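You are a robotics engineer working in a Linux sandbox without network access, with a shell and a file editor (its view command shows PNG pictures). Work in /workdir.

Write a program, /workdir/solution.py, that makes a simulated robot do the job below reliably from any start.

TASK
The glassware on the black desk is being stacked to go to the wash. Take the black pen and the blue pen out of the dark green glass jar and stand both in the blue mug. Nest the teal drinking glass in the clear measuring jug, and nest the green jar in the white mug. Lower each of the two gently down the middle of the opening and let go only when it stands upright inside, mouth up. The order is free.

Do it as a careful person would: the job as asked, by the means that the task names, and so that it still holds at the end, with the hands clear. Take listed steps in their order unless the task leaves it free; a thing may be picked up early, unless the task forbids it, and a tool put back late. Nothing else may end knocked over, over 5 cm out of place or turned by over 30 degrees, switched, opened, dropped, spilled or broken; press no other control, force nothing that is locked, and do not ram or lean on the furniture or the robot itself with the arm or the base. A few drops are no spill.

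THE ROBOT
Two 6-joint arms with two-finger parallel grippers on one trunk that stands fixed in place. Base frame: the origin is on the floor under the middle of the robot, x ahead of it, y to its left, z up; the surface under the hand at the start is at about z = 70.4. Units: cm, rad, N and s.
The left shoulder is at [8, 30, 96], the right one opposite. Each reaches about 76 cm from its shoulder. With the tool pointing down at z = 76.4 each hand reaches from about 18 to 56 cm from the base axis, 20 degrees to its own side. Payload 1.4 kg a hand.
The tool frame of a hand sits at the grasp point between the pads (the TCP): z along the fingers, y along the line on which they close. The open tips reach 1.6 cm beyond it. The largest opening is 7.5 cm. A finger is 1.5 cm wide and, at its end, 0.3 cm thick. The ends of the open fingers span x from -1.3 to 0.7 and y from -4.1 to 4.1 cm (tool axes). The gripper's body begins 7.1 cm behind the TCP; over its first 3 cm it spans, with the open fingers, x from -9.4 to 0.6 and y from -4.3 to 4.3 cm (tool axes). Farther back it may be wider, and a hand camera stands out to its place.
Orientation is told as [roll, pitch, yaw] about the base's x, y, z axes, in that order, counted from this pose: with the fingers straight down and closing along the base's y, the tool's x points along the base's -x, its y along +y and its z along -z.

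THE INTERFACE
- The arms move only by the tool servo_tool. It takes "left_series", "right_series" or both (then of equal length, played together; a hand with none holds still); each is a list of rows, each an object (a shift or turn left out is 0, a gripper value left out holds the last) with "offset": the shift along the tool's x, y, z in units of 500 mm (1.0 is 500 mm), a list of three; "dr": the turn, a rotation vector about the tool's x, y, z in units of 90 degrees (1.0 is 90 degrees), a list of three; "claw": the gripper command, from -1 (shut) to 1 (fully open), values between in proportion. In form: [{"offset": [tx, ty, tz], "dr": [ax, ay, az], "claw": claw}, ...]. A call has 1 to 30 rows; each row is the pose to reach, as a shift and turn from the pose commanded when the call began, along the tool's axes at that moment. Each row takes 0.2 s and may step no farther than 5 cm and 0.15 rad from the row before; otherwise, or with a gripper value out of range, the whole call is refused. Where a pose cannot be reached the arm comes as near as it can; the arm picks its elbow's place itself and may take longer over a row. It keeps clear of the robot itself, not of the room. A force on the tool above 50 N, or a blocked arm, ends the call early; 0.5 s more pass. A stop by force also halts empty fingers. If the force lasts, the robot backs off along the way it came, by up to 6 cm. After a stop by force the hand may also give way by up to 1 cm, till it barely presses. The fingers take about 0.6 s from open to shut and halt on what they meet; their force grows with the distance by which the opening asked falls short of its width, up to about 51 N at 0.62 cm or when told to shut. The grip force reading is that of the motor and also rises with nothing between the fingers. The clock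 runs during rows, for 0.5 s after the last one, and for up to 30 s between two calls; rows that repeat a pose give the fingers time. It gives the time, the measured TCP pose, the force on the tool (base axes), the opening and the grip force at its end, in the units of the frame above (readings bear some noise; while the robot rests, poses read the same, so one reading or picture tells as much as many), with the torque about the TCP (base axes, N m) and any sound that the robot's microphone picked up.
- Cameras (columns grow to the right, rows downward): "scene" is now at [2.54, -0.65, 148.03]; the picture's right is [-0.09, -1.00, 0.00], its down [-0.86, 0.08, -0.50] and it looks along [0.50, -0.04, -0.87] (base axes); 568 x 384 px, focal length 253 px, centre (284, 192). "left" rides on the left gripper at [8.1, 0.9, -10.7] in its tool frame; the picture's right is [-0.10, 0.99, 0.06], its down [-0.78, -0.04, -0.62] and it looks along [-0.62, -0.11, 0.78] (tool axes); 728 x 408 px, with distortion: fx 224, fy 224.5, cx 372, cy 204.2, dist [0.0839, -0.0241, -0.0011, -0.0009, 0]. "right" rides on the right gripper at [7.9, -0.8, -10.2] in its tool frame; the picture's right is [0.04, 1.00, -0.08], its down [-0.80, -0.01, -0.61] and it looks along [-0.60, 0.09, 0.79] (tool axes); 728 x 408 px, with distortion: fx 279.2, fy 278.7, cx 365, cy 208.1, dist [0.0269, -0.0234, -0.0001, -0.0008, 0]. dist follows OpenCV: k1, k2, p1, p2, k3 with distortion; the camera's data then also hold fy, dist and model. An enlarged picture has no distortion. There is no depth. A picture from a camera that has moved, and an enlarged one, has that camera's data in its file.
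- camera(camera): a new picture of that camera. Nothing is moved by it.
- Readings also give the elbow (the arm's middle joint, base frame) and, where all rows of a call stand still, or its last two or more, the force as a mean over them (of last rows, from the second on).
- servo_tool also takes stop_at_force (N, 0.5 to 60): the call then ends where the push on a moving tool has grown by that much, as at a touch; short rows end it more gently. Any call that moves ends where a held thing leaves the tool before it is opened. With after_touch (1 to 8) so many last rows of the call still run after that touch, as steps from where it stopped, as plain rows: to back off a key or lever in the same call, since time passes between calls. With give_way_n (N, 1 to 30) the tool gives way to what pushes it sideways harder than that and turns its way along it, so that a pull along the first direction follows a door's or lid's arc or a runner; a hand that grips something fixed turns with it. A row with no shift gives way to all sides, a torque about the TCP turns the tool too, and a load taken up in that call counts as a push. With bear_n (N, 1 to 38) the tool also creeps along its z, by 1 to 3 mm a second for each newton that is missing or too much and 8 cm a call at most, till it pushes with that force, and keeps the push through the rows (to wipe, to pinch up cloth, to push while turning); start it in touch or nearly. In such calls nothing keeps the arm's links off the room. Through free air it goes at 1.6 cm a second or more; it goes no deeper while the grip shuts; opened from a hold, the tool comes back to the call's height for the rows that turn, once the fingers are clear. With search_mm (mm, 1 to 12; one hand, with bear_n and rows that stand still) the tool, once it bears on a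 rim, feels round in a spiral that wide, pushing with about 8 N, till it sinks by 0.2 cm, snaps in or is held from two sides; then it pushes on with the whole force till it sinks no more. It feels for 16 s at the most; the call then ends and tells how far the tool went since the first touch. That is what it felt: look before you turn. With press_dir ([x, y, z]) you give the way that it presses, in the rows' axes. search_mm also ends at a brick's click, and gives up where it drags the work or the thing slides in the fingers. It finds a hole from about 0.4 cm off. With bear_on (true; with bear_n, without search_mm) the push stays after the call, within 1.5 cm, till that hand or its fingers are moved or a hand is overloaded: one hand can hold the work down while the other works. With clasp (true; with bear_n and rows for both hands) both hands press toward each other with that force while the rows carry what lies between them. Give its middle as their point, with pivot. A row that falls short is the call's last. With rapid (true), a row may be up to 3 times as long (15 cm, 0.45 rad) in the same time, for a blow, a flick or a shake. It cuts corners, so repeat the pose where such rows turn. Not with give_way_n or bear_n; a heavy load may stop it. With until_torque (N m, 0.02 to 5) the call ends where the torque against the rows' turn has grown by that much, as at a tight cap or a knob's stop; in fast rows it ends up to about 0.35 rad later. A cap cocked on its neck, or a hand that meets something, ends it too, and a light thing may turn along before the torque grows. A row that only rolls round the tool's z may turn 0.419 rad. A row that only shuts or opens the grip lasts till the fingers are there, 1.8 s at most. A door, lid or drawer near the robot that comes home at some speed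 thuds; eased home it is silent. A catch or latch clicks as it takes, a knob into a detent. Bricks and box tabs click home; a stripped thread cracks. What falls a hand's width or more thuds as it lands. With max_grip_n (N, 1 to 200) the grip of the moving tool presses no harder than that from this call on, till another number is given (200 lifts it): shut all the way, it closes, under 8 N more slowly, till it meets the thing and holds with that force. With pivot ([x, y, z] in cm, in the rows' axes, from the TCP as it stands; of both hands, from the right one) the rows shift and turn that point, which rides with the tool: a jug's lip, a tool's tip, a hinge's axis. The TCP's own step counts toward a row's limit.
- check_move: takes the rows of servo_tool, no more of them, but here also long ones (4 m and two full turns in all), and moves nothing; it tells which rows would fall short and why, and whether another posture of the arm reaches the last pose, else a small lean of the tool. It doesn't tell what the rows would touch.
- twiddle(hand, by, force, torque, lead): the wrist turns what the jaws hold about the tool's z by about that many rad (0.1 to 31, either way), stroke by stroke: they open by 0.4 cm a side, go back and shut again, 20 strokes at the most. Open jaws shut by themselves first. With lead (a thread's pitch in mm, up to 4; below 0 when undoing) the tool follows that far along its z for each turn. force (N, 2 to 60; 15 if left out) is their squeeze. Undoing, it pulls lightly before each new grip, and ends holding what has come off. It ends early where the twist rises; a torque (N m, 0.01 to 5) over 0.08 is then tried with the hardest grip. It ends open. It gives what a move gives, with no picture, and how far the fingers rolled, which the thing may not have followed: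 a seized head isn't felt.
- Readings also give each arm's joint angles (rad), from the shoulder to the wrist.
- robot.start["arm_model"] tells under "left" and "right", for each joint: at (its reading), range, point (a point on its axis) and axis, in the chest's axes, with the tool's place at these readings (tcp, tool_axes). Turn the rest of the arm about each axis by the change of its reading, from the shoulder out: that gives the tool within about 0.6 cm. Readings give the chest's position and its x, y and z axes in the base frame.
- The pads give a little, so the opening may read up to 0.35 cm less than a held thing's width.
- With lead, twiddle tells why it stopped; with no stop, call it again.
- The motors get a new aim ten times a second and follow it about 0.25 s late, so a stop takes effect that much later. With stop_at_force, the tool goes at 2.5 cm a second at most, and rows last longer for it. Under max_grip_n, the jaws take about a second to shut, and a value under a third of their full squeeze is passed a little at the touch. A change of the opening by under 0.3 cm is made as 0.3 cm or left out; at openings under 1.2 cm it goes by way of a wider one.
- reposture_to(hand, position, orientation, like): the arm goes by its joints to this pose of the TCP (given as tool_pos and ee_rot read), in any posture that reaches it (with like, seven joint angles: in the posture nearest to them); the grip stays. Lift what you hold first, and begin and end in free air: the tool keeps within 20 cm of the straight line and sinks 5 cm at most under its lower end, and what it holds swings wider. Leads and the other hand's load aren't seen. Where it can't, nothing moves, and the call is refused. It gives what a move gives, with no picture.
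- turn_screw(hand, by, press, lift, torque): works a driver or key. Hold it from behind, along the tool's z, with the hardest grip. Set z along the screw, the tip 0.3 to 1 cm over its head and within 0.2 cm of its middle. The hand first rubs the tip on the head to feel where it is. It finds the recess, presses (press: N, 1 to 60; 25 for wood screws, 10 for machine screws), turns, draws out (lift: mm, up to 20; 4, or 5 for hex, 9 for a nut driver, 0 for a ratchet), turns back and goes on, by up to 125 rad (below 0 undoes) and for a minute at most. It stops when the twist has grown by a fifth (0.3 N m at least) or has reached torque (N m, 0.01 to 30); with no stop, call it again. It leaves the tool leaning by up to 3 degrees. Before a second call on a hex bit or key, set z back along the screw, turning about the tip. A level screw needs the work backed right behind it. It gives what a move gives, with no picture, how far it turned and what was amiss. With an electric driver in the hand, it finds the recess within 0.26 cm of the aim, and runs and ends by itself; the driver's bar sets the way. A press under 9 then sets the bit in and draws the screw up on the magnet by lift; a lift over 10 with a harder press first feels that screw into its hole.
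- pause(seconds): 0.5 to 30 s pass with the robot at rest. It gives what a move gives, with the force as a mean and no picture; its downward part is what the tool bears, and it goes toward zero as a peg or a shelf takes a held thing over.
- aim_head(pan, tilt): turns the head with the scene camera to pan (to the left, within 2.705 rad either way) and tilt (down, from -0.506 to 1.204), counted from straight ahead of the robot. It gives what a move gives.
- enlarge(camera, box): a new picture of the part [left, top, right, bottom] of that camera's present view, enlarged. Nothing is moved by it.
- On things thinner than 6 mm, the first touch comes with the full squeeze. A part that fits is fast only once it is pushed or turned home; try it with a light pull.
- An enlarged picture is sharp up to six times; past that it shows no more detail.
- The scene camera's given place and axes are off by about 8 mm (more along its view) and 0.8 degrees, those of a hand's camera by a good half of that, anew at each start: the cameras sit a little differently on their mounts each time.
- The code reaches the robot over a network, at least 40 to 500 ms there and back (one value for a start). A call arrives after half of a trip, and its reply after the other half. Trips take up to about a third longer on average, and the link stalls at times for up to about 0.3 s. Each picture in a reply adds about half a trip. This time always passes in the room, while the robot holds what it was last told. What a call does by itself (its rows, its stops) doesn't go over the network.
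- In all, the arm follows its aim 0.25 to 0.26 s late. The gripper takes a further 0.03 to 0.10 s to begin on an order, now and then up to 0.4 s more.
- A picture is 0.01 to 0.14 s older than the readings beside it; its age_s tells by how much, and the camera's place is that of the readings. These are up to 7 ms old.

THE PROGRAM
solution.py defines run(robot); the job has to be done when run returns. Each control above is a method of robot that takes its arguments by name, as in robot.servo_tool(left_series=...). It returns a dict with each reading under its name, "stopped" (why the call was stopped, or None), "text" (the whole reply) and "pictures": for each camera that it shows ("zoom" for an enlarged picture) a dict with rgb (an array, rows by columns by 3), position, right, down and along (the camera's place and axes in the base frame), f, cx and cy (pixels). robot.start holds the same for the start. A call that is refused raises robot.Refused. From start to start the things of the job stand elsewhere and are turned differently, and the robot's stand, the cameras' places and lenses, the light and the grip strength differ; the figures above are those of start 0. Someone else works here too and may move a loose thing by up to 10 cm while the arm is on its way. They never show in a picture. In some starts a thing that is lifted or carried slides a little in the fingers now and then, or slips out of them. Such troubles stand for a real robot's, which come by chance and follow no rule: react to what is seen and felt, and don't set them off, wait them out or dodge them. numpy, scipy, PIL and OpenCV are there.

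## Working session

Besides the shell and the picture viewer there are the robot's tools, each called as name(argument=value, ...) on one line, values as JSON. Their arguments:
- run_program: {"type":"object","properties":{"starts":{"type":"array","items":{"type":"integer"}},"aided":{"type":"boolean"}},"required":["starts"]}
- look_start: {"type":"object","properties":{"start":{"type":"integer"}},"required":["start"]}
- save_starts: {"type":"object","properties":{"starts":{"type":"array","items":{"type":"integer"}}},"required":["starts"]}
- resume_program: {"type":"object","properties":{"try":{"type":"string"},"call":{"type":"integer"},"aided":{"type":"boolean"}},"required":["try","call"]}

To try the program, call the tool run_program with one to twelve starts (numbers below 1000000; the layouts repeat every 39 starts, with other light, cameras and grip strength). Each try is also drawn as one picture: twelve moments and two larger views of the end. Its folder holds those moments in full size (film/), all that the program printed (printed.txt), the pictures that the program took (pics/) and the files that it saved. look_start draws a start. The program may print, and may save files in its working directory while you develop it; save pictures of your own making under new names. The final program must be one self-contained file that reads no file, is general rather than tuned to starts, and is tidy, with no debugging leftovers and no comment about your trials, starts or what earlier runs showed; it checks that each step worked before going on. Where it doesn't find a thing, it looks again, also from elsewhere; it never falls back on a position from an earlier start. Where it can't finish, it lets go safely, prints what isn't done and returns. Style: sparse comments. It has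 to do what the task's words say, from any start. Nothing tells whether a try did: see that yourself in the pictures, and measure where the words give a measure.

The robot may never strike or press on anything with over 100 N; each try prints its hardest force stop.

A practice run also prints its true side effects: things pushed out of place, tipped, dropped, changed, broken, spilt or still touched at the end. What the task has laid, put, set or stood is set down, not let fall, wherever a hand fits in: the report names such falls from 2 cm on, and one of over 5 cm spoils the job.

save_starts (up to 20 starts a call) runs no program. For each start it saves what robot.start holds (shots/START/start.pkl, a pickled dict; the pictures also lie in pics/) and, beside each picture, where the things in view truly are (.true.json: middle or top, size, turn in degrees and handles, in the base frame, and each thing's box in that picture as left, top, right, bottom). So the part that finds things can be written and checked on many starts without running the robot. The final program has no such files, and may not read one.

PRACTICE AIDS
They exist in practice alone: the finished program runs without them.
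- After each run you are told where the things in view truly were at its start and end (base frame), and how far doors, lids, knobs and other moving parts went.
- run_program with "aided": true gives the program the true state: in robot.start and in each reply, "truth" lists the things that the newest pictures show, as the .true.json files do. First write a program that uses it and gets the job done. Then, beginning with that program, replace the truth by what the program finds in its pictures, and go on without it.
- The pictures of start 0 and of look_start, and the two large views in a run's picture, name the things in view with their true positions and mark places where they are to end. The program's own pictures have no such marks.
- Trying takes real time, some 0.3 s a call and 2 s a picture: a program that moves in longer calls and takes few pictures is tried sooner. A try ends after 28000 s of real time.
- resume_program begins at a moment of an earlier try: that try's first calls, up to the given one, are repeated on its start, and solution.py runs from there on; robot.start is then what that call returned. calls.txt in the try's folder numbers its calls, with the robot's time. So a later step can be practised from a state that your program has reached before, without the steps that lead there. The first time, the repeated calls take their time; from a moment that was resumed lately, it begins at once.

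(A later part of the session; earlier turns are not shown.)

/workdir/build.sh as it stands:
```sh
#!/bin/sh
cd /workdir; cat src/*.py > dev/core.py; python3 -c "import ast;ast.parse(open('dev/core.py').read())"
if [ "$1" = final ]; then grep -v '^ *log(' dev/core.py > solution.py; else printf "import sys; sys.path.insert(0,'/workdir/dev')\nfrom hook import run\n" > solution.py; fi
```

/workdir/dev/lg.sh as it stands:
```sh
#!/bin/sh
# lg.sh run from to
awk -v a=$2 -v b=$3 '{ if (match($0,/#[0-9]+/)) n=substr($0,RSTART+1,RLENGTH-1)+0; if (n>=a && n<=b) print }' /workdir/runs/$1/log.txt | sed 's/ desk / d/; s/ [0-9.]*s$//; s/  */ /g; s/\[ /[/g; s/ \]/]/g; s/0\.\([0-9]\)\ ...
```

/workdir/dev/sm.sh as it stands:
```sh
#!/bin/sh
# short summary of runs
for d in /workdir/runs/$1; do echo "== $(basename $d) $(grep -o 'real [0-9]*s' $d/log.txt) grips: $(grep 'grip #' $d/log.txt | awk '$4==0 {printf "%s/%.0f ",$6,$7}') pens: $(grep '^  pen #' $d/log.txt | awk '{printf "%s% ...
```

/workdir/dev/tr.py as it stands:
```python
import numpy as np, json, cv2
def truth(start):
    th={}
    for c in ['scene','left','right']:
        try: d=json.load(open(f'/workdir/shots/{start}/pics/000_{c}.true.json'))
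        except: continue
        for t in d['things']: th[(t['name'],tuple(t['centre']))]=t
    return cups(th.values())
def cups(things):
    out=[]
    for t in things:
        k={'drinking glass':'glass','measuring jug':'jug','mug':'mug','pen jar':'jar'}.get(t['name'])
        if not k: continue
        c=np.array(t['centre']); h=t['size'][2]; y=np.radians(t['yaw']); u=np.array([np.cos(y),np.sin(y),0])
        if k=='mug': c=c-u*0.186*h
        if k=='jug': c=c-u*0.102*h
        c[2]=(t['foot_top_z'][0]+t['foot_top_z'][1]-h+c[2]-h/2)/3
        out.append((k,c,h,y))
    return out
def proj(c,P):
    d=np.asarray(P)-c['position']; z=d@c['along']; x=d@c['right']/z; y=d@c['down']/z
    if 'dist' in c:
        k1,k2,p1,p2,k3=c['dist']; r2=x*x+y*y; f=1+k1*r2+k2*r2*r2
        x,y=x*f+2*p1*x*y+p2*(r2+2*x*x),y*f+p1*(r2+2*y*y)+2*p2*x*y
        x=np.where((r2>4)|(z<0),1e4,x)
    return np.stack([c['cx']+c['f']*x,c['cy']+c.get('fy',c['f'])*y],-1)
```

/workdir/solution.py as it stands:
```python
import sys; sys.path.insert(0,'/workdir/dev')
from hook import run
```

run_program(starts=[4,5,7,12,13,14], aided=true)

```text
start 4: the program ran to its end; ended at 402 s after 329 calls; force stops 0; side effects: none; picture: runs/020_start4/film.png
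truly, at the start (base frame, cm): pen middle [65.5, 1.5, 88.2], turned -14.0 degrees; mug middle [54.8, 16.2, 84.5], turned 90.0 degrees; pen middle [67.1, -1.4, 88.2], turned -167.0 degrees; drinking glass middle [47.4, -29.0, 86.8], turned 135.0 degrees; measuring jug middle [41.8, -5.6, 87.6], turned 83.0 degrees; pen jar middle [67.2, 0.8, 85.8], turned -84.0 degrees; mug middle [40.2, 18.1, 84.5], turned -62.0 degrees; synthesizer high b key middle [42.9, 33.4, 90.9], turned to -0.0 degrees (shut 0.0, open 4.0); synthesizer high a key middle [42.7, 35.9, 90.9], turned to -0.0 degrees (shut 0.0, open 4.0); synthesizer high f key middle [42.3, 41.1, 90.9], turned to -0.0 degrees (shut 0.0, open 4.0); studio rack phantom switch middle [39.3, 39.7, 77.4], turned to -0.0 degrees (shut 0.0, open 50.0); synthesizer high e key middle [42.0, 43.6, 90.9], turned to -0.0 degrees (shut 0.0, open 4.0); synthesizer high a sharp key middle [47.4, 35.1, 91.9], turned to -0.0 degrees (shut 0.0, open 4.0); synthesizer high d key middle [41.8, 46.2, 90.9], turned to -0.0 degrees (shut 0.0, open 4.0); studio rack gain knob middle [39.2, 46.2, 78.1], turned to 0.0 degrees (shut 0.0, open 270.0); synthesizer high c key middle [41.6, 48.7, 90.9], turned to -0.0 degrees (shut 0.0, open 4.0)
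truly, at the end (base frame, cm): pen middle [56.1, 14.1, 86.9], turned -47.0 degrees; mug middle [54.8, 16.2, 84.5], turned 90.0 degrees; pen middle [54.5, 11.7, 87.9], turned 147.0 degrees; drinking glass middle [41.7, -7.1, 87.2], turned 159.0 degrees; measuring jug middle [41.8, -5.6, 87.6], turned 83.0 degrees; pen jar middle [39.4, 19.4, 86.5], turned -79.0 degrees; mug middle [40.3, 17.9, 84.5], turned -61.0 degrees; synthesizer high b key middle [42.9, 33.4, 90.9], turned to -0.0 degrees (shut 0.0, open 4.0); synthesizer high a key middle [42.7, 35.9, 90.9], turned to -0.0 degrees (shut 0.0, open 4.0); synthesizer high g key middle [42.5, 38.5, 90.9], turned to -0.0 degrees (shut 0.0, open 4.0); synthesizer high f key middle [42.3, 41.1, 90.9], turned to -0.0 degrees (shut 0.0, open 4.0); synthesizer high e key middle [42.0, 43.6, 90.9], turned to -0.0 degrees (shut 0.0, open 4.0); synthesizer high a sharp key middle [47.4, 35.1, 91.9], turned to -0.0 degrees (shut 0.0, open 4.0); synthesizer high d key middle [41.8, 46.2, 90.9], turned to -0.0 degrees (shut 0.0, open 4.0); synthesizer high g sharp key middle [47.2, 37.6, 91.9], turned to -0.0 degrees (shut 0.0, open 4.0); synthesizer high f sharp key middle [47.0, 40.2, 91.9], turned to -0.0 degrees (shut 0.0, open 4.0)
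truly, parts that move: synthesizer high b key turns from 0 (shut) to 4 (open) degrees: -0 at the start, -0 to -0 on the way, -0 at the end; synthesizer high a key turns from 0 (shut) to 4 (open) degrees: -0 at the start, -0 to -0 on the way, -0 at the end; synthesizer high f key turns from 0 (shut) to 4 (open) degrees: -0 at the start, -0 to -0 on the way, -0 at the end; studio rack phantom switch turns from 0 (shut) to 50 (open) degrees: -0 at the start, -0 to -0 on the way, -0 at the end; synthesizer high e key turns from 0 (shut) to 4 (open) degrees: -0 at the start, -0 to -0 on the way, -0 at the end; synthesizer high a sharp key turns from 0 (shut) to 4 (open) degrees: -0 at the start, -0 to -0 on the way, -0 at the end; synthesizer high d key turns from 0 (shut) to 4 (open) degrees: -0 at the start, -0 to -0 on the way, -0 at the end; studio rack gain knob turns from 0 (shut) to 270 (open) degrees: 0 at the start, 0 to 0 on the way, 0 at the end
>> #329 Done.

start 5: the program ran to its end; ended at 476 s after 319 calls; force stops 0; side effects: none; picture: runs/020_start5/film.png
truly, at the start (base frame, cm): pen middle [59.7, 7.2, 77.5], turned 95.0 degrees; mug middle [45.1, 2.6, 73.9], turned -35.0 degrees; pen middle [60.9, 10.2, 77.5], turned -53.0 degrees; drinking glass middle [38.2, -21.5, 75.6], turned -92.0 degrees; measuring jug middle [29.9, -9.0, 76.4], turned 84.0 degrees; pen jar middle [61.6, 8.2, 75.1], turned 56.0 degrees; mug middle [28.9, 9.8, 73.9], turned 4.0 degrees; synthesizer high b key middle [37.0, 27.8, 79.0], turned to -0.0 degrees (shut 0.0, open 4.0); synthesizer high a key middle [37.2, 30.0, 79.0], turned to -0.0 degrees (shut 0.0, open 4.0); synthesizer high a sharp key middle [41.1, 28.5, 79.9], turned to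 -0.0 degrees (shut 0.0, open 4.0); synthesizer power switch middle [51.7, 26.4, 87.2], turned to -0.0 degrees (shut 0.0, open 50.0); synthesizer high g sharp key middle [41.3, 30.7, 79.9], turned to -0.0 degrees (shut 0.0, open 4.0); synthesizer high g key middle [37.4, 32.2, 79.0], turned to -0.0 degrees (shut 0.0, open 4.0); orange patch cable source plug middle [55.7, 29.2, 103.4], turned -96.0 degrees; synthesizer volume knob middle [48.1, 29.5, 83.5], turned to 0.0 degrees (shut 0.0, open 270.0); synthesizer high f sharp key middle [41.5, 32.9, 79.9], turned to -0.0 degrees (shut 0.0, open 4.0)
truly, at the end (base frame, cm): pen middle [45.4, 2.9, 76.3], turned 95.0 degrees; mug middle [45.5, 2.4, 73.9], turned -36.0 degrees; pen middle [43.8, 4.8, 76.3], turned -99.0 degrees; drinking glass middle [29.8, -10.4, 76.0], turned -62.0 degrees; measuring jug middle [29.9, -9.0, 76.4], turned 84.0 degrees; pen jar middle [27.4, 9.2, 75.8], turned 11.0 degrees; mug middle [29.1, 9.4, 73.9], turned 4.0 degrees; synthesizer high b key middle [37.0, 27.8, 79.0], turned to -0.0 degrees (shut 0.0, open 4.0); synthesizer high a key middle [37.2, 30.0, 79.0], turned to -0.0 degrees (shut 0.0, open 4.0); synthesizer high a sharp key middle [41.1, 28.5, 79.9], turned to -0.0 degrees (shut 0.0, open 4.0); synthesizer high g key middle [37.4, 32.2, 79.0], turned to -0.0 degrees (shut 0.0, open 4.0); synthesizer high g sharp key middle [41.3, 30.7, 79.9], turned to -0.0 degrees (shut 0.0, open 4.0); synthesizer high f key middle [37.7, 34.4, 79.0], turned to -0.0 degrees (shut 0.0, open 4.0); synthesizer high f sharp key middle [41.5, 32.9, 79.9], turned to -0.0 degrees (shut 0.0, open 4.0); synthesizer volume knob middle [48.1, 29.5, 83.5], turned to 0.0 degrees (shut 0.0, open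 270.0); synthesizer high e key middle [37.9, 36.7, 79.0], turned to -0.0 degrees (shut 0.0, open 4.0)
truly, parts that move: synthesizer high b key turns from 0 (shut) to 4 (open) degrees: -0 at the start, -0 to -0 on the way, -0 at the end; synthesizer high a key turns from 0 (shut) to 4 (open) degrees: -0 at the start, -0 to -0 on the way, -0 at the end; synthesizer high a sharp key turns from 0 (shut) to 4 (open) degrees: -0 at the start, -0 to -0 on the way, -0 at the end; synthesizer power switch turns from 0 (shut) to 50 (open) degrees: -0 at the start, -0 to -0 on the way, -0 at the end; synthesizer high g sharp key turns from 0 (shut) to 4 (open) degrees: -0 at the start, -0 to -0 on the way, -0 at the end; synthesizer high g key turns from 0 (shut) to 4 (open) degrees: -0 at the start, -0 to -0 on the way, -0 at the end; synthesizer volume knob turns from 0 (shut) to 270 (open) degrees: 0 at the start, 0 to 0 on the way, 0 at the end; synthesizer high f sharp key turns from 0 (shut) to 4 (open) degrees: -0 at the start, -0 to -0 on the way, -0 at the end
!! #225 stopped stopped in row 8 (left hand): the held thing left the tool; the commanded 
>> #225 stopped in row 8 (left hand): the held thing left the tool; the commanded pose is 
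>> #319 Done.

start 7: the program ran to its end; ended at 461 s after 351 calls; force stops 0; side effects: none; picture: runs/020_start7/film.png
truly, at the start (base frame, cm): pen middle [71.3, 22.2, 86.5], turned 169.0 degrees; mug middle [54.8, 9.9, 82.6], turned 164.0 degrees; pen middle [71.0, 19.6, 86.5], turned 84.0 degrees; drinking glass middle [46.7, -24.7, 84.3], turned -14.0 degrees; measuring jug middle [42.3, -10.6, 85.1], turned 111.0 degrees; pen jar middle [72.9, 20.9, 84.0], turned 100.0 degrees; mug middle [38.8, 7.9, 82.6], turned -106.0 degrees; synthesizer high b key middle [43.2, 33.1, 88.3], turned to -0.0 degrees (shut 0.0, open 4.0); synthesizer high a key middle [42.9, 35.6, 88.3], turned to -0.0 degrees (shut 0.0, open 4.0); synthesizer high e key middle [42.2, 42.9, 88.3], turned to -0.0 degrees (shut 0.0, open 4.0); synthesizer high a sharp key middle [47.5, 34.8, 89.3], turned to -0.0 degrees (shut 0.0, open 4.0); synthesizer high g sharp key middle [47.2, 37.2, 89.3], turned to -0.0 degrees (shut 0.0, open 4.0); synthesizer high d key middle [41.9, 45.4, 88.3], turned to -0.0 degrees (shut 0.0, open 4.0); synthesizer high c key middle [41.7, 47.8, 88.3], turned to -0.0 degrees (shut 0.0, open 4.0); synthesizer high d sharp key middle [46.5, 44.6, 89.3], turned to -0.0 degrees (shut 0.0, open 4.0); studio rack gain knob middle [39.5, 45.3, 76.0], turned to 0.0 degrees (shut 0.0, open 270.0)
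truly, at the end (base frame, cm): pen middle [54.1, 10.1, 86.0], turned 121.0 degrees; mug middle [54.8, 9.9, 82.6], turned 164.0 degrees; pen middle [59.5, 9.0, 86.2], turned 62.0 degrees; drinking glass middle [42.8, -11.9, 84.7], turned -9.0 degrees; measuring jug middle [42.3, -10.6, 85.1], turned 111.0 degrees; pen jar middle [39.3, 9.7, 84.7], turned 97.0 degrees; mug middle [38.8, 7.9, 82.6], turned -106.0 degrees; synthesizer high b key middle [43.2, 33.1, 88.3], turned to -0.0 degrees (shut 0.0, open 4.0); synthesizer high a key middle [42.9, 35.6, 88.3], turned to -0.0 degrees (shut 0.0, open 4.0); synthesizer high g key middle [42.7, 38.0, 88.3], turned to -0.0 degrees (shut 0.0, open 4.0); synthesizer high f key middle [42.4, 40.5, 88.3], turned to -0.0 degrees (shut 0.0, open 4.0); synthesizer high a sharp key middle [47.5, 34.8, 89.3], turned to -0.0 degrees (shut 0.0, open 4.0); synthesizer high g sharp key middle [47.2, 37.2, 89.3], turned to -0.0 degrees (shut 0.0, open 4.0); synthesizer high e key middle [42.2, 42.9, 88.3], turned to -0.0 degrees (shut 0.0, open 4.0); synthesizer high f sharp key middle [47.0, 39.7, 89.3], turned to -0.0 degrees (shut 0.0, open 4.0); synthesizer high d key middle [41.9, 45.4, 88.3], turned to -0.0 degrees (shut 0.0, open 4.0)
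truly, parts that move: synthesizer high b key turns from 0 (shut) to 4 (open) degrees: -0 at the start, -0 to -0 on the way, -0 at the end; synthesizer high a key turns from 0 (shut) to 4 (open) degrees: -0 at the start, -0 to -0 on the way, -0 at the end; synthesizer high e key turns from 0 (shut) to 4 (open) degrees: -0 at the start, -0 to -0 on the way, -0 at the end; synthesizer high a sharp key turns from 0 (shut) to 4 (open) degrees: -0 at the start, -0 to -0 on the way, -0 at the end; synthesizer high g sharp key turns from 0 (shut) to 4 (open) degrees: -0 at the start, -0 to -0 on the way, -0 at the end; synthesizer high d key turns from 0 (shut) to 4 (open) degrees: -0 at the start, -0 to -0 on the way, -0 at the end; synthesizer high c key turns from 0 (shut) to 4 (open) degrees: -0 at the start, -0 to -0 on the way, -0 at the end; synthesizer high d sharp key turns from 0 (shut) to 4 (open) degrees: -0 at the start, -0 to -0 on the way, -0 at the end
!! #228 stopped stopped in row 8 (left hand): the held thing left the tool; the commanded 
>> #228 stopped in row 8 (left hand): the held thing left the tool; the commanded pose is 
>> #351 Done.

start 12: the program ran to its end; ended at 415 s after 295 calls; force stops 0; side effects: none; picture: runs/020_start12/film.png
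truly, at the start (base frame, cm): pen middle [62.5, 17.2, 78.3], turned 61.0 degrees; mug middle [51.7, 10.3, 74.6], turned 12.0 degrees; pen middle [65.2, 19.3, 78.3], turned 163.0 degrees; drinking glass middle [41.4, -21.3, 75.6], turned 125.0 degrees; measuring jug middle [42.4, -6.1, 76.2], turned -78.0 degrees; pen jar middle [64.4, 17.9, 75.9], turned 160.0 degrees; mug middle [42.6, 20.5, 74.6], turned -177.0 degrees; synthesizer high b key middle [47.1, 31.5, 79.7], turned to -0.0 degrees (shut 0.0, open 4.0); synthesizer high a key middle [47.1, 33.7, 79.7], turned to -0.0 degrees (shut 0.0, open 4.0); synthesizer high g key middle [47.1, 36.0, 79.7], turned to -0.0 degrees (shut 0.0, open 4.0); synthesizer high a sharp key middle [51.2, 32.6, 80.6], turned to -0.0 degrees (shut 0.0, open 4.0); synthesizer high g sharp key middle [51.1, 34.9, 80.6], turned to -0.0 degrees (shut 0.0, open 4.0); synthesizer high f key middle [47.0, 38.3, 79.7], turned to -0.0 degrees (shut 0.0, open 4.0); synthesizer high f sharp key middle [51.1, 37.2, 80.6], turned to -0.0 degrees (shut 0.0, open 4.0); synthesizer high e key middle [47.0, 40.5, 79.7], turned to -0.0 degrees (shut 0.0, open 4.0); synthesizer volume knob middle [58.1, 34.4, 84.3], turned to 0.0 degrees (shut 0.0, open 270.0)
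truly, at the end (base frame, cm): pen middle [47.3, 9.5, 77.9], turned 6.0 degrees; mug middle [51.7, 10.3, 74.6], turned 12.0 degrees; pen middle [51.7, 12.0, 78.0], turned 113.0 degrees; drinking glass middle [42.2, -4.8, 75.9], turned 151.0 degrees; measuring jug middle [42.4, -6.1, 76.2], turned -77.0 degrees; pen jar middle [44.5, 20.6, 76.6], turned 165.0 degrees; mug middle [42.7, 20.5, 74.6], turned -177.0 degrees; synthesizer high b key middle [47.1, 31.5, 79.7], turned to -0.0 degrees (shut 0.0, open 4.0); synthesizer high a key middle [47.1, 33.7, 79.7], turned to -0.0 degrees (shut 0.0, open 4.0); synthesizer high g key middle [47.1, 36.0, 79.7], turned to -0.0 degrees (shut 0.0, open 4.0); synthesizer high f key middle [47.0, 38.3, 79.7], turned to -0.0 degrees (shut 0.0, open 4.0); synthesizer high e key middle [47.0, 40.5, 79.7], turned to -0.0 degrees (shut 0.0, open 4.0); synthesizer high d key middle [47.0, 42.8, 79.7], turned to -0.0 degrees (shut 0.0, open 4.0); synthesizer high a sharp key middle [51.2, 32.6, 80.6], turned to -0.0 degrees (shut 0.0, open 4.0); synthesizer high g sharp key middle [51.1, 34.9, 80.6], turned to -0.0 degrees (shut 0.0, open 4.0); synthesizer high f sharp key middle [51.1, 37.2, 80.6], turned to -0.0 degrees (shut 0.0, open 4.0)
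truly, parts that move: synthesizer high b key turns from 0 (shut) to 4 (open) degrees: -0 at the start, -0 to -0 on the way, -0 at the end; synthesizer high a key turns from 0 (shut) to 4 (open) degrees: -0 at the start, -0 to -0 on the way, -0 at the end; synthesizer high g key turns from 0 (shut) to 4 (open) degrees: -0 at the start, -0 to -0 on the way, -0 at the end; synthesizer high a sharp key turns from 0 (shut) to 4 (open) degrees: -0 at the start, -0 to -0 on the way, -0 at the end; synthesizer high g sharp key turns from 0 (shut) to 4 (open) degrees: -0 at the start, -0 to -0 on the way, -0 at the end; synthesizer high f key turns from 0 (shut) to 4 (open) degrees: -0 at the start, -0 to -0 on the way, -0 at the end; synthesizer high f sharp key turns from 0 (shut) to 4 (open) degrees: -0 at the start, -0 to -0 on the way, -0 at the end; synthesizer high e key turns from 0 (shut) to 4 (open) degrees: -0 at the start, -0 to -0 on the way, -0 at the end
>> #295 Done.

start 13: the program ran to its end; ended at 504 s after 327 calls; force stops 0; side effects: none; picture: runs/020_start13/film.png
truly, at the start (base frame, cm): pen middle [61.8, 14.8, 85.4], turned 78.0 degrees; mug middle [65.4, 0.0, 81.5], turned 19.0 degrees; pen middle [62.1, 12.2, 85.4], turned -118.0 degrees; drinking glass middle [41.3, -30.1, 82.6], turned 30.0 degrees; measuring jug middle [42.9, -12.0, 83.4], turned 5.0 degrees; pen jar middle [63.2, 13.7, 82.8], turned 71.0 degrees; mug middle [40.0, 5.1, 81.5], turned 78.0 degrees; synthesizer high a key middle [45.7, 29.5, 87.1], turned to -0.0 degrees (shut 0.0, open 4.0); synthesizer high g key middle [45.6, 31.9, 87.1], turned to -0.0 degrees (shut 0.0, open 4.0); synthesizer high b key middle [45.7, 27.0, 87.1], turned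 to -0.0 degrees (shut 0.0, open 4.0); synthesizer high f key middle [45.6, 34.4, 87.1], turned to -0.0 degrees (shut 0.0, open 4.0); synthesizer high e key middle [45.5, 36.8, 87.1], turned to -0.0 degrees (shut 0.0, open 4.0); studio rack phantom switch middle [42.7, 33.3, 74.3], turned to -0.0 degrees (shut 0.0, open 50.0); synthesizer high c key middle [45.4, 41.7, 87.1], turned to -0.0 degrees (shut 0.0, open 4.0); synthesizer high g sharp key middle [50.1, 30.8, 88.1], turned to -0.0 degrees (shut 0.0, open 4.0); synthesizer high a sharp key middle [50.2, 28.4, 88.1], turned to -0.0 degrees (shut 0.0, open 4.0)
truly, at the end (base frame, cm): pen middle [62.0, -3.0, 85.1], turned 8.0 degrees; mug middle [65.5, 0.0, 81.5], turned 19.0 degrees; pen middle [64.4, -1.9, 84.1], turned -159.0 degrees; drinking glass middle [41.4, -12.2, 83.0], turned 60.0 degrees; measuring jug middle [42.9, -12.0, 83.4], turned 5.0 degrees; pen jar middle [39.7, 3.2, 83.6], turned 68.0 degrees; mug middle [40.1, 5.0, 81.5], turned 78.0 degrees; synthesizer high b key middle [45.7, 27.0, 87.1], turned to -0.0 degrees (shut 0.0, open 4.0); synthesizer high a key middle [45.7, 29.5, 87.1], turned to -0.0 degrees (shut 0.0, open 4.0); synthesizer high g key middle [45.6, 31.9, 87.1], turned to -0.0 degrees (shut 0.0, open 4.0); synthesizer high f key middle [45.6, 34.4, 87.1], turned to -0.0 degrees (shut 0.0, open 4.0); synthesizer high e key middle [45.5, 36.8, 87.1], turned to -0.0 degrees (shut 0.0, open 4.0); synthesizer high a sharp key middle [50.2, 28.4, 88.1], turned to -0.0 degrees (shut 0.0, open 4.0); synthesizer high g sharp key middle [50.1, 30.8, 88.1], turned to -0.0 degrees (shut 0.0, open 4.0); synthesizer high f sharp key middle [50.1, 33.3, 88.1], turned to -0.0 degrees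 (shut 0.0, open 4.0); synthesizer high d sharp key middle [49.9, 38.2, 88.1], turned to -0.0 degrees (shut 0.0, open 4.0)
truly, parts that move: synthesizer high a key turns from 0 (shut) to 4 (open) degrees: -0 at the start, -0 to -0 on the way, -0 at the end; synthesizer high g key turns from 0 (shut) to 4 (open) degrees: -0 at the start, -0 to -0 on the way, -0 at the end; synthesizer high b key turns from 0 (shut) to 4 (open) degrees: -0 at the start, -0 to -0 on the way, -0 at the end; synthesizer high f key turns from 0 (shut) to 4 (open) degrees: -0 at the start, -0 to -0 on the way, -0 at the end; synthesizer high e key turns from 0 (shut) to 4 (open) degrees: -0 at the start, -0 to -0 on the way, -0 at the end; studio rack phantom switch turns from 0 (shut) to 50 (open) degrees: -0 at the start, -0 to -0 on the way, -0 at the end; synthesizer high c key turns from 0 (shut) to 4 (open) degrees: -0 at the start, -0 to -0 on the way, -0 at the end; synthesizer high g sharp key turns from 0 (shut) to 4 (open) degrees: -0 at the start, -0 to -0 on the way, -0 at the end
>> #327 Done.

start 14: the program ran to its end; ended at 377 s after 295 calls; force stops 0; side effects: none; picture: runs/020_start14/film.png
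truly, at the start (base frame, cm): pen middle [76.5, 20.8, 77.5], turned -34.0 degrees; mug middle [53.0, 17.7, 74.1], turned -69.0 degrees; pen middle [79.0, 23.0, 77.5], turned -69.0 degrees; drinking glass middle [47.8, -16.8, 75.6], turned -154.0 degrees; measuring jug middle [44.4, -1.6, 76.3], turned 93.0 degrees; pen jar middle [77.4, 22.2, 75.3], turned -43.0 degrees; mug middle [40.2, 16.8, 74.1], turned 25.0 degrees; computer mouse middle [46.2, -35.6, 71.3], turned -127.0 degrees; note block middle [56.9, -34.8, 73.1], turned 20.0 degrees; note pad middle [56.0, -23.5, 70.2], turned -60.0 degrees; synthesizer high b key middle [45.9, 36.4, 79.4], turned to -0.0 degrees (shut 0.0, open 4.0); synthesizer high a key middle [45.8, 38.6, 79.4], turned to -0.0 degrees (shut 0.0, open 4.0); synthesizer high g key middle [45.7, 40.9, 79.4], turned to -0.0 degrees (shut 0.0, open 4.0); synthesizer high a sharp key middle [49.9, 37.7, 80.3], turned to -0.0 degrees (shut 0.0, open 4.0); synthesizer high g sharp key middle [49.8, 40.0, 80.3], turned to -0.0 degrees (shut 0.0, open 4.0); synthesizer high f key middle [45.6, 43.1, 79.4], turned to -0.0 degrees (shut 0.0, open 4.0)
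truly, at the end (base frame, cm): pen middle [55.1, 19.4, 77.3], turned -48.0 degrees; mug middle [53.1, 17.7, 74.1], turned -69.0 degrees; pen middle [52.4, 18.0, 76.3], turned -117.0 degrees; drinking glass middle [44.6, -2.7, 76.0], turned -132.0 degrees; measuring jug middle [44.4, -1.6, 76.3], turned 93.0 degrees; pen jar middle [39.3, 15.8, 75.9], turned -40.0 degrees; mug middle [40.8, 16.5, 74.1], turned 23.0 degrees; synthesizer high b key middle [45.9, 36.4, 79.4], turned to -0.0 degrees (shut 0.0, open 4.0); synthesizer high a key middle [45.8, 38.6, 79.4], turned to -0.0 degrees (shut 0.0, open 4.0); synthesizer high g key middle [45.7, 40.9, 79.4], turned to -0.0 degrees (shut 0.0, open 4.0); synthesizer high a sharp key middle [49.9, 37.7, 80.3], turned to -0.0 degrees (shut 0.0, open 4.0); synthesizer high f key middle [45.6, 43.1, 79.4], turned to -0.0 degrees (shut 0.0, open 4.0); synthesizer high g sharp key middle [49.8, 40.0, 80.3], turned to -0.0 degrees (shut 0.0, open 4.0); synthesizer high e key middle [45.5, 45.4, 79.4], turned to -0.0 degrees (shut 0.0, open 4.0); synthesizer high f sharp key middle [49.7, 42.2, 80.3], turned to -0.0 degrees (shut 0.0, open 4.0); synthesizer high d key middle [45.3, 47.6, 79.4], turned to -0.0 degrees (shut 0.0, open 4.0)
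truly, parts that move: synthesizer high b key turns from 0 (shut) to 4 (open) degrees: -0 at the start, -0 to -0 on the way, -0 at the end; synthesizer high a key turns from 0 (shut) to 4 (open) degrees: -0 at the start, -0 to -0 on the way, -0 at the end; synthesizer high g key turns from 0 (shut) to 4 (open) degrees: -0 at the start, -0 to -0 on the way, -0 at the end; synthesizer high a sharp key turns from 0 (shut) to 4 (open) degrees: -0 at the start, -0 to -0 on the way, -0 at the end; synthesizer high g sharp key turns from 0 (shut) to 4 (open) degrees: -0 at the start, -0 to -0 on the way, -0 at the end; synthesizer high f key turns from 0 (shut) to 4 (open) degrees: -0 at the start, -0 to -0 on the way, -0 at the end; synthesizer high e key turns from 0 (shut) to 4 (open) degrees: -0 at the start, -0 to -0 on the way, -0 at the end; synthesizer high d key turns from 0 (shut) to 4 (open) degrees: -0 at the start, -0 to -0 on the way, -0 at the end
>> #295 Done.
```

```bash
cd /workdir; sh dev/sm.sh '020*'; cd dev; python3 ins.py '020*' | grep ' j ' | awk '{split($5,a,"/"); if (a[1]>5) print}' ; sh lg.sh 020_start5 215 232 | grep -v -e nudge -e 'obs #'; sh lg.sh 020_start7 218 236 | grep -v -e nudge -e 'obs #'
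```

```text
== 020_start12 real 907s grips: 0.51/52 1.06/23 1.06/25 0.53/44  pens: u66 a59 a54 a61 a54 u68 u61 a59 u55 u46 a51 u46 a53 
== 020_start13 real 1078s grips: 0.47/53 1.12/23 1.06/25 0.57/6 0.52/53  pens: u67 a51 u59 u58 u65 a53 a64 u66 a60 u57 a43 u58 a50 
== 020_start14 real 811s grips: 0.47/50 0.99/28 0.95/28 0.65/8 0.55/53  pens: u57 a66 a65 a48 a57 u72 u61 a56 u52 u58 a53 u58 a64 
== 020_start4 real 891s grips: 0.58/6 0.52/53 1.06/25 1.06/27 0.86/36 0.83/53  pens: u69 a54 a63 a38 a53 u73 u69 a55 u46 u67 a51 u66 a49 
== 020_start5 real 1011s grips: 0.48/60 0.96/29 0.96/26 0.7/50 0.0/46 0.51/60  pens: u68 a59 a63 a43 a58 u68 u64 a62 u50 u56 a54 u54 a57 
== 020_start7 real 966s grips: 0.54/8 0.49/54 1.12/22 1.12/25 0.95/53 0.0/40 0.83/39 0.79/54  pens: u71 a69 u58 u47 u62 a69 a63 u63 a63 u62 a59 u63 a61 
020  12 241 j z 10.7/10.6 true [-0.26  0.41] err [-0.25 -0.14] tilt 2.0/2
020  12 245 j z 10.7/10.6 true [-0.26  0.41] err [-0.27 -0.11] tilt 2.0/2
020  12 249 j z 9.3/9.3 true [ 0.24  0.11] err [-0.23 -0.06] tilt 1.0/0
020  12 255 j z 7.0/7.1 true [ 0.34  0.11] err [-0.25  0.01] tilt 0.2/1
020  12 260 j z 4.2/4.3 true [ 0.04  0.01] err [-0.07  0.02] tilt 0.3/1
020  12 266 j z 1.0/1.1 true [ 0.04 -0.09] err [ 0.00 -0.07] tilt 0.2/1
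020  12 272 j z -0.5/-0.3 true [ 0.04 -0.09] err [-0.05  0.01] tilt 0.5/0
020  13 244 j z 10.9/10.9 true [-0.61  0.34] err [-0.08  0.09] tilt 1.1/0
020  13 248 j z 10.9/10.9 true [-0.61  0.34] err [-0.05  0.11] tilt 1.2/0
020  13 256 j z 9.8/9.9 true [-0.21 -0.06] err [ 0.08  0.03] tilt 0.8/0
020  13 264 j z 10.2/10.1 true [ 0.09 -0.16] err [ 0.15  0.14] tilt 1.3/0
020  13 269 j z 9.7/9.7 true [-0.21 -0.06] err [-0.00  0.09] tilt 1.1/1
020  13 276 j z 9.9/9.9 true [-0.01 -0.16] err [ 0.17  0.14] tilt 1.2/1
020  13 280 j z 9.9/9.8 true [-0.21 -0.16] err [ 0.01  0.11] tilt 0.2/1
020  13 286 j z 7.7/7.6 true [-0.11 -0.16] err [ 0.04  0.04] tilt 0.6/1
020  13 292 j z 4.7/4.5 true [-0.01 -0.06] err [-0.03  0.12] tilt 0.6/2
020  13 298 j z 0.8/0.7 true [ 0.09 -0.06] err [-0.09  0.09] tilt 0.3/2
020  13 304 j z -0.3/-0.4 true [-0.01 -0.06] err [-0.02  0.09] tilt 0.4/1
020  14 241 j z 10.8/10.8 true [ 0.30 -0.10] err [-0.15  0.06] tilt 0.8/0
020  14 245 j z 10.8/10.8 true [ 0.30 -0.10] err [-0.14  0.04] tilt 0.9/0
020  14 251 j z 8.7/8.6 true [ 0.10 -0.10] err [-0.07  0.03] tilt 0.3/1
020  14 257 j z 6.4/6.2 true [ 0.10 -0.20] err [-0.08  0.10] tilt 0.7/1
020  14 262 j z 4.0/3.8 true [ 0.10 -0.10] err [-0.13 -0.02] tilt 0.5/2
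020  14 268 j z 1.0/0.7 true [-0.10 -0.10] err [-0.07  0.02] tilt 0.5/2
020  14 274 j z -0.1/-0.3 true [ 0.02 -0.05] err [-0.11  0.02] tilt 1.1/1
020   4 255 j z 9.8/9.7 true [-1.26 -0.68] err [ 0.04  0.09] tilt 4.3/2
020   4 258 j z 9.8/9.7 true [-1.26 -0.68] err [ 0.04  0.11] tilt 4.5/2
020   4 266 j z 9.5/9.3 true [ 0.07  0.14] err [-0.00  0.04] tilt 1.0/3
020   4 274 j z 8.8/8.7 true [-0.23 -0.46] err [-0.03  0.06] tilt 1.0/1
020   4 279 j z 9.3/9.3 true [-0.03  0.14] err [ 0.09 -0.05] tilt 0.8/2
020   4 284 j z 9.4/9.4 true [-0.03 -0.06] err [ 0.09  0.04] tilt 0.3/1
020   4 290 j z 6.9/6.8 true [ 0.07 -0.16] err [-0.04 -0.11] tilt 1.4/1
020   4 295 j z 4.1/4.1 true [-0.03  0.14] err [-0.17 -0.04] tilt 1.1/1
020   4 301 j z 1.0/1.1 true [ 0.07  0.04] err [ 0.05 -0.14] tilt 0.4/1
020   4 307 j z -0.3/-0.3 true [ 0.07  0.04] err [-0.03 -0.04] tilt 1.2/0
020   5 262 j z 10.4/10.5 true [-0.57  0.42] err [-0.00  0.10] tilt 1.8/1
020   5 265 j z 10.3/10.5 true [-0.57  0.42] err [ 0.00  0.11] tilt 1.3/1
020   5 272 j z 8.9/9.1 true [ 0.13 -0.08] err [-0.07  0.07] tilt 0.3/1
020   5 278 j z 6.9/6.9 true [-0.17  0.02] err [ 0.02  0.05] tilt 0.8/1
020   5 283 j z 4.1/4.2 true [ 0.03  0.12] err [ 0.06  0.04] tilt 0.6/0
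020   5 289 j z 0.9/1.0 true [-0.07 -0.08] err [ 0.12  0.10] tilt 0.3/1
020   5 295 j z -0.2/-0.2 true [-0.07  0.02] err [ 0.08  0.07] tilt 0.3/1
020   7 270 j z 11.1/11.2 true [-0.42  0.49] err [-0.21 -0.01] tilt 0.7/0
020   7 274 j z 11.1/11.2 true [-0.42  0.49] err [-0.12 -0.01] tilt 0.2/0
020   7 278 j z 9.7/9.8 true [ 0.08 -0.11] err [-0.01  0.11] tilt 0.8/0
020   7 286 j z 9.8/9.8 true [-0.12 -0.21] err [ 0.02  0.05] tilt 0.9/1
020   7 292 j z 9.8/9.9 true [ 0.08  0.09] err [ 0.01  0.14] tilt 1.3/1
020   7 296 j z 9.9/10.0 true [-0.12 -0.11] err [ 0.00  0.03] tilt 0.8/1
020   7 304 j z 9.7/9.7 true [-0.12 -0.01] err [ 0.05  0.12] tilt 0.2/1
020   7 310 j z 7.6/7.6 true [ 0.08 -0.21] err [-0.01  0.14] tilt 0.5/1
020   7 316 j z 4.5/4.5 true [ 0.08  0.09] err [ 0.03 -0.04] tilt 0.0/1
020   7 322 j z 0.9/0.9 true [ 0.08 -0.01] err [-0.10 -0.07] tilt 0.1/1
020   7 328 j z -0.3/-0.3 true [ 0.08 -0.01] err [ 0.02 -0.04] tilt 0.7/1
 . #215 descend [0.05 -0.04 -0.08] [0.31 -0.16 0.91] [-0.7, -0.4, 1.8]
 settled #215 left [-0.05 0.04 0.08] [0.3 0.2 -0.1] F [-0.7, -0.4, 1.8]
 grip #216 left 0 -> 0.7 50.2
 . #221 held jar [33.27 -0.83 1.16] [1.42 3.23 -0.] [-0.14 -0.05 -0.2 0.01 0.01 11.72] 0.7
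 route left [61. 12. 82.] [58. 10. 97.] [38. 7. 105.] [30. 12. 92.] head -0.86 pitch 0.76
!! #225 stopped stopped in row 8 (left hand): the held thing left the tool; the commanded pose is now the measured one
 . #225 resync [-29.69 1.28 -3.37] [-0. -0.01 -0.75] 0
>> #225 stopped in row 8 (left hand): the held thing left the tool; the commanded pose is now the measured one
 grip #226 left 0 -> 0.0 46.1
 grip #227 left 1.5 -> 1.5 0.0
 route left [59. 10. 96.] [49. 10. 99.] [36. 17. 107.] [27. 32. 106.] head -0.66 pitch 0.67
 grip #229 left 7.5 -> 7.49 0.1
 settled #218 left [-0.04 -0.03 -0.27] [-0.1 0.2 -0.1] F [-0.5, -0.2, 1.4]
 . #221 confirm ['jar'] 0 (np.float64(0.7183098591549296), [])
 . #221 confirm ['jar'] 0.5 (np.float64(0.6883098591549296), [])
 . #221 confirm ['jar'] 1 (np.float64(0.644225352112676), [])
 settled #223 left [0.02 -0.01 0.34] [-0.1 -0.1 -0.1] F [4.4, -2.0, -0.4]
 . #224 descend [-0. 0.06 0.04] [-0.06 -0.22 0.74] [1.7, -0.5, 1.9]
 . #225 descend [0.06 0.05 -0.02] [0.07 -0.08 0.96] [8.4, -2.7, 1.1]
 settled #225 left [-0.06 -0.05 0.02] [0.1 -0.2 -0.] F [8.4, -2.7, 1.1]
 grip #226 left 0 -> 0.95 52.8
!! #228 stopped stopped in row 8 (left hand): the held thing left the tool; the commanded pose is now the measured one
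 . #228 resync [0.4 0.08 1.74] [-0. -0.04 0.] 0
>> #228 stopped in row 8 (left hand): the held thing left the tool; the commanded pose is now the measured one
 grip #229 left 0 -> 0.0 39.7
 grip #230 left 1.5 -> 1.49 0.0
 route left [73. 19. 94.] [58. 18. 100.] [38. 24. 101.] [27. 32. 106.] head -0.49 pitch 0.65
 grip #232 left 7.5 -> 7.51 0.1
```

```bash
cd /workdir && cp -r src src_020 && sh build.sh final && python3 -c "import ast;ast.parse(open('solution.py').read())" && grep -n 'log(' solution.py | grep -v np.log; wc -l solution.py
```

```text
1705 solution.py
```

run_program(starts=[54,57])

```text
start 54: the program ran to its end; ended at 424 s after 300 calls; force stops 0; side effects: none; picture: runs/021_start54/film.png
truly, at the start (base frame, cm): pen middle [61.7, 13.3, 76.5], turned -124.0 degrees; mug middle [50.3, 11.8, 73.0], turned -46.0 degrees; pen middle [63.7, 12.1, 76.5], turned -179.0 degrees; drinking glass middle [40.8, -31.9, 74.6], turned -25.0 degrees; measuring jug middle [39.0, -11.7, 75.3], turned 92.0 degrees; pen jar middle [63.7, 14.3, 74.2], turned 134.0 degrees; mug middle [36.1, 4.9, 73.0], turned 111.0 degrees; synthesizer high b key middle [41.1, 25.9, 78.2], turned to -0.0 degrees (shut 0.0, open 4.0); synthesizer high a key middle [41.0, 28.1, 78.2], turned to -0.0 degrees (shut 0.0, open 4.0); synthesizer high a sharp key middle [45.1, 27.1, 79.1], turned to -0.0 degrees (shut 0.0, open 4.0); synthesizer high g key middle [40.9, 30.4, 78.2], turned to -0.0 degrees (shut 0.0, open 4.0); synthesizer high g sharp key middle [45.0, 29.4, 79.1], turned to -0.0 degrees (shut 0.0, open 4.0); synthesizer high f key middle [40.9, 32.6, 78.2], turned to -0.0 degrees (shut 0.0, open 4.0); synthesizer high f sharp key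 middle [44.9, 31.6, 79.1], turned to -0.0 degrees (shut 0.0, open 4.0); synthesizer volume knob middle [51.9, 29.1, 82.8], turned to 0.0 degrees (shut 0.0, open 270.0); synthesizer power switch middle [55.9, 26.5, 86.5], turned to -0.0 degrees (shut 0.0, open 50.0)
truly, at the end (base frame, cm): pen middle [46.9, 14.0, 76.1], turned -132.0 degrees; mug middle [50.3, 11.8, 73.0], turned -46.0 degrees; pen middle [46.9, 12.2, 76.2], turned 130.0 degrees; drinking glass middle [39.0, -13.0, 75.0], turned 7.0 degrees; measuring jug middle [39.0, -11.7, 75.3], turned 92.0 degrees; pen jar middle [36.8, 3.5, 74.9], turned 105.0 degrees; mug middle [36.2, 5.2, 73.0], turned 111.0 degrees; synthesizer high b key middle [41.1, 25.9, 78.2], turned to -0.0 degrees (shut 0.0, open 4.0); synthesizer high a key middle [41.0, 28.1, 78.2], turned to -0.0 degrees (shut 0.0, open 4.0); synthesizer high g key middle [40.9, 30.4, 78.2], turned to -0.0 degrees (shut 0.0, open 4.0); synthesizer high f key middle [40.9, 32.6, 78.2], turned to -0.0 degrees (shut 0.0, open 4.0); synthesizer high e key middle [40.8, 34.8, 78.2], turned to -0.0 degrees (shut 0.0, open 4.0); synthesizer high a sharp key middle [45.1, 27.1, 79.1], turned to -0.0 degrees (shut 0.0, open 4.0); synthesizer high g sharp key middle [45.0, 29.4, 79.1], turned to -0.0 degrees (shut 0.0, open 4.0); synthesizer high f sharp key middle [44.9, 31.6, 79.1], turned to -0.0 degrees (shut 0.0, open 4.0); synthesizer high d key middle [40.7, 37.1, 78.2], turned to -0.0 degrees (shut 0.0, open 4.0)
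truly, parts that move: synthesizer high b key turns from 0 (shut) to 4 (open) degrees: -0 at the start, -0 to -0 on the way, -0 at the end; synthesizer high a key turns from 0 (shut) to 4 (open) degrees: -0 at the start, -0 to -0 on the way, -0 at the end; synthesizer high a sharp key turns from 0 (shut) to 4 (open) degrees: -0 at the start, -0 to -0 on the way, -0 at the end; synthesizer high g key turns from 0 (shut) to 4 (open) degrees: -0 at the start, -0 to -0 on the way, -0 at the end; synthesizer high g sharp key turns from 0 (shut) to 4 (open) degrees: -0 at the start, -0 to -0 on the way, -0 at the end; synthesizer high f key turns from 0 (shut) to 4 (open) degrees: -0 at the start, -0 to -0 on the way, -0 at the end; synthesizer high f sharp key turns from 0 (shut) to 4 (open) degrees: -0 at the start, -0 to -0 on the way, -0 at the end; synthesizer volume knob turns from 0 (shut) to 270 (open) degrees: 0 at the start, 0 to 0 on the way, 0 at the end
Done.

start 57: the program ran to its end; ended at 413 s after 314 calls; force stops 0; side effects: none; picture: runs/021_start57/film.png
truly, at the start (base frame, cm): pen middle [61.4, 17.5, 85.9], turned -99.0 degrees; mug middle [42.0, 7.4, 82.2], turned -176.0 degrees; pen middle [65.0, 17.7, 85.9], turned -59.0 degrees; drinking glass middle [44.0, -27.3, 83.8], turned 118.0 degrees; measuring jug middle [48.0, -9.5, 84.5], turned -153.0 degrees; pen jar middle [63.5, 17.0, 83.5], turned 144.0 degrees; mug middle [48.5, 21.0, 82.2], turned 21.0 degrees; synthesizer high b key middle [49.4, 33.4, 88.2], turned to -0.0 degrees (shut 0.0, open 4.0); synthesizer high g key middle [49.2, 38.4, 88.2], turned to -0.0 degrees (shut 0.0, open 4.0); synthesizer high f key middle [49.2, 40.9, 88.2], turned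 to -0.0 degrees (shut 0.0, open 4.0); synthesizer high e key middle [49.1, 43.4, 88.2], turned to -0.0 degrees (shut 0.0, open 4.0); synthesizer high f sharp key middle [53.7, 39.8, 89.2], turned to -0.0 degrees (shut 0.0, open 4.0); studio rack phantom switch middle [46.3, 39.7, 75.2], turned to -0.0 degrees (shut 0.0, open 50.0); synthesizer high d key middle [49.1, 45.9, 88.2], turned to -0.0 degrees (shut 0.0, open 4.0); synthesizer high d sharp key middle [53.6, 44.7, 89.2], turned to -0.0 degrees (shut 0.0, open 4.0); synthesizer high c key middle [49.0, 48.4, 88.2], turned to -0.0 degrees (shut 0.0, open 4.0)
truly, at the end (base frame, cm): pen middle [46.7, 7.7, 85.7], turned -119.0 degrees; mug middle [42.0, 7.3, 82.2], turned -176.0 degrees; pen middle [42.9, 8.5, 84.7], turned -63.0 degrees; drinking glass middle [49.3, -8.8, 84.2], turned 120.0 degrees; measuring jug middle [48.0, -9.5, 84.5], turned -153.0 degrees; pen jar middle [46.8, 20.2, 84.2], turned 120.0 degrees; mug middle [48.4, 20.9, 82.2], turned 21.0 degrees; synthesizer high b key middle [49.4, 33.4, 88.2], turned to -0.0 degrees (shut 0.0, open 4.0); synthesizer high a key middle [49.3, 35.9, 88.2], turned to -0.0 degrees (shut 0.0, open 4.0); synthesizer high g key middle [49.2, 38.4, 88.2], turned to -0.0 degrees (shut 0.0, open 4.0); synthesizer high f key middle [49.2, 40.9, 88.2], turned to -0.0 degrees (shut 0.0, open 4.0); synthesizer high e key middle [49.1, 43.4, 88.2], turned to -0.0 degrees (shut 0.0, open 4.0); synthesizer high d key middle [49.1, 45.9, 88.2], turned to -0.0 degrees (shut 0.0, open 4.0); synthesizer high a sharp key middle [53.8, 34.8, 89.2], turned to -0.0 degrees (shut 0.0, open 4.0); synthesizer high g sharp key middle [53.8, 37.3, 89.2], turned to -0.0 degrees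 (shut 0.0, open 4.0); synthesizer high f sharp key middle [53.7, 39.8, 89.2], turned to -0.0 degrees (shut 0.0, open 4.0)
truly, parts that move: synthesizer high b key turns from 0 (shut) to 4 (open) degrees: -0 at the start, -0 to -0 on the way, -0 at the end; synthesizer high g key turns from 0 (shut) to 4 (open) degrees: -0 at the start, -0 to -0 on the way, -0 at the end; synthesizer high f key turns from 0 (shut) to 4 (open) degrees: -0 at the start, -0 to -0 on the way, -0 at the end; synthesizer high e key turns from 0 (shut) to 4 (open) degrees: -0 at the start, -0 to -0 on the way, -0 at the end; synthesizer high f sharp key turns from 0 (shut) to 4 (open) degrees: -0 at the start, -0 to -0 on the way, -0 at the end; studio rack phantom switch turns from 0 (shut) to 50 (open) degrees: -0 at the start, -0 to -0 on the way, -0 at the end; synthesizer high d key turns from 0 (shut) to 4 (open) degrees: -0 at the start, -0 to -0 on the way, -0 at the end; synthesizer high d sharp key turns from 0 (shut) to 4 (open) degrees: -0 at the start, -0 to -0 on the way, -0 at the end
Done.
```

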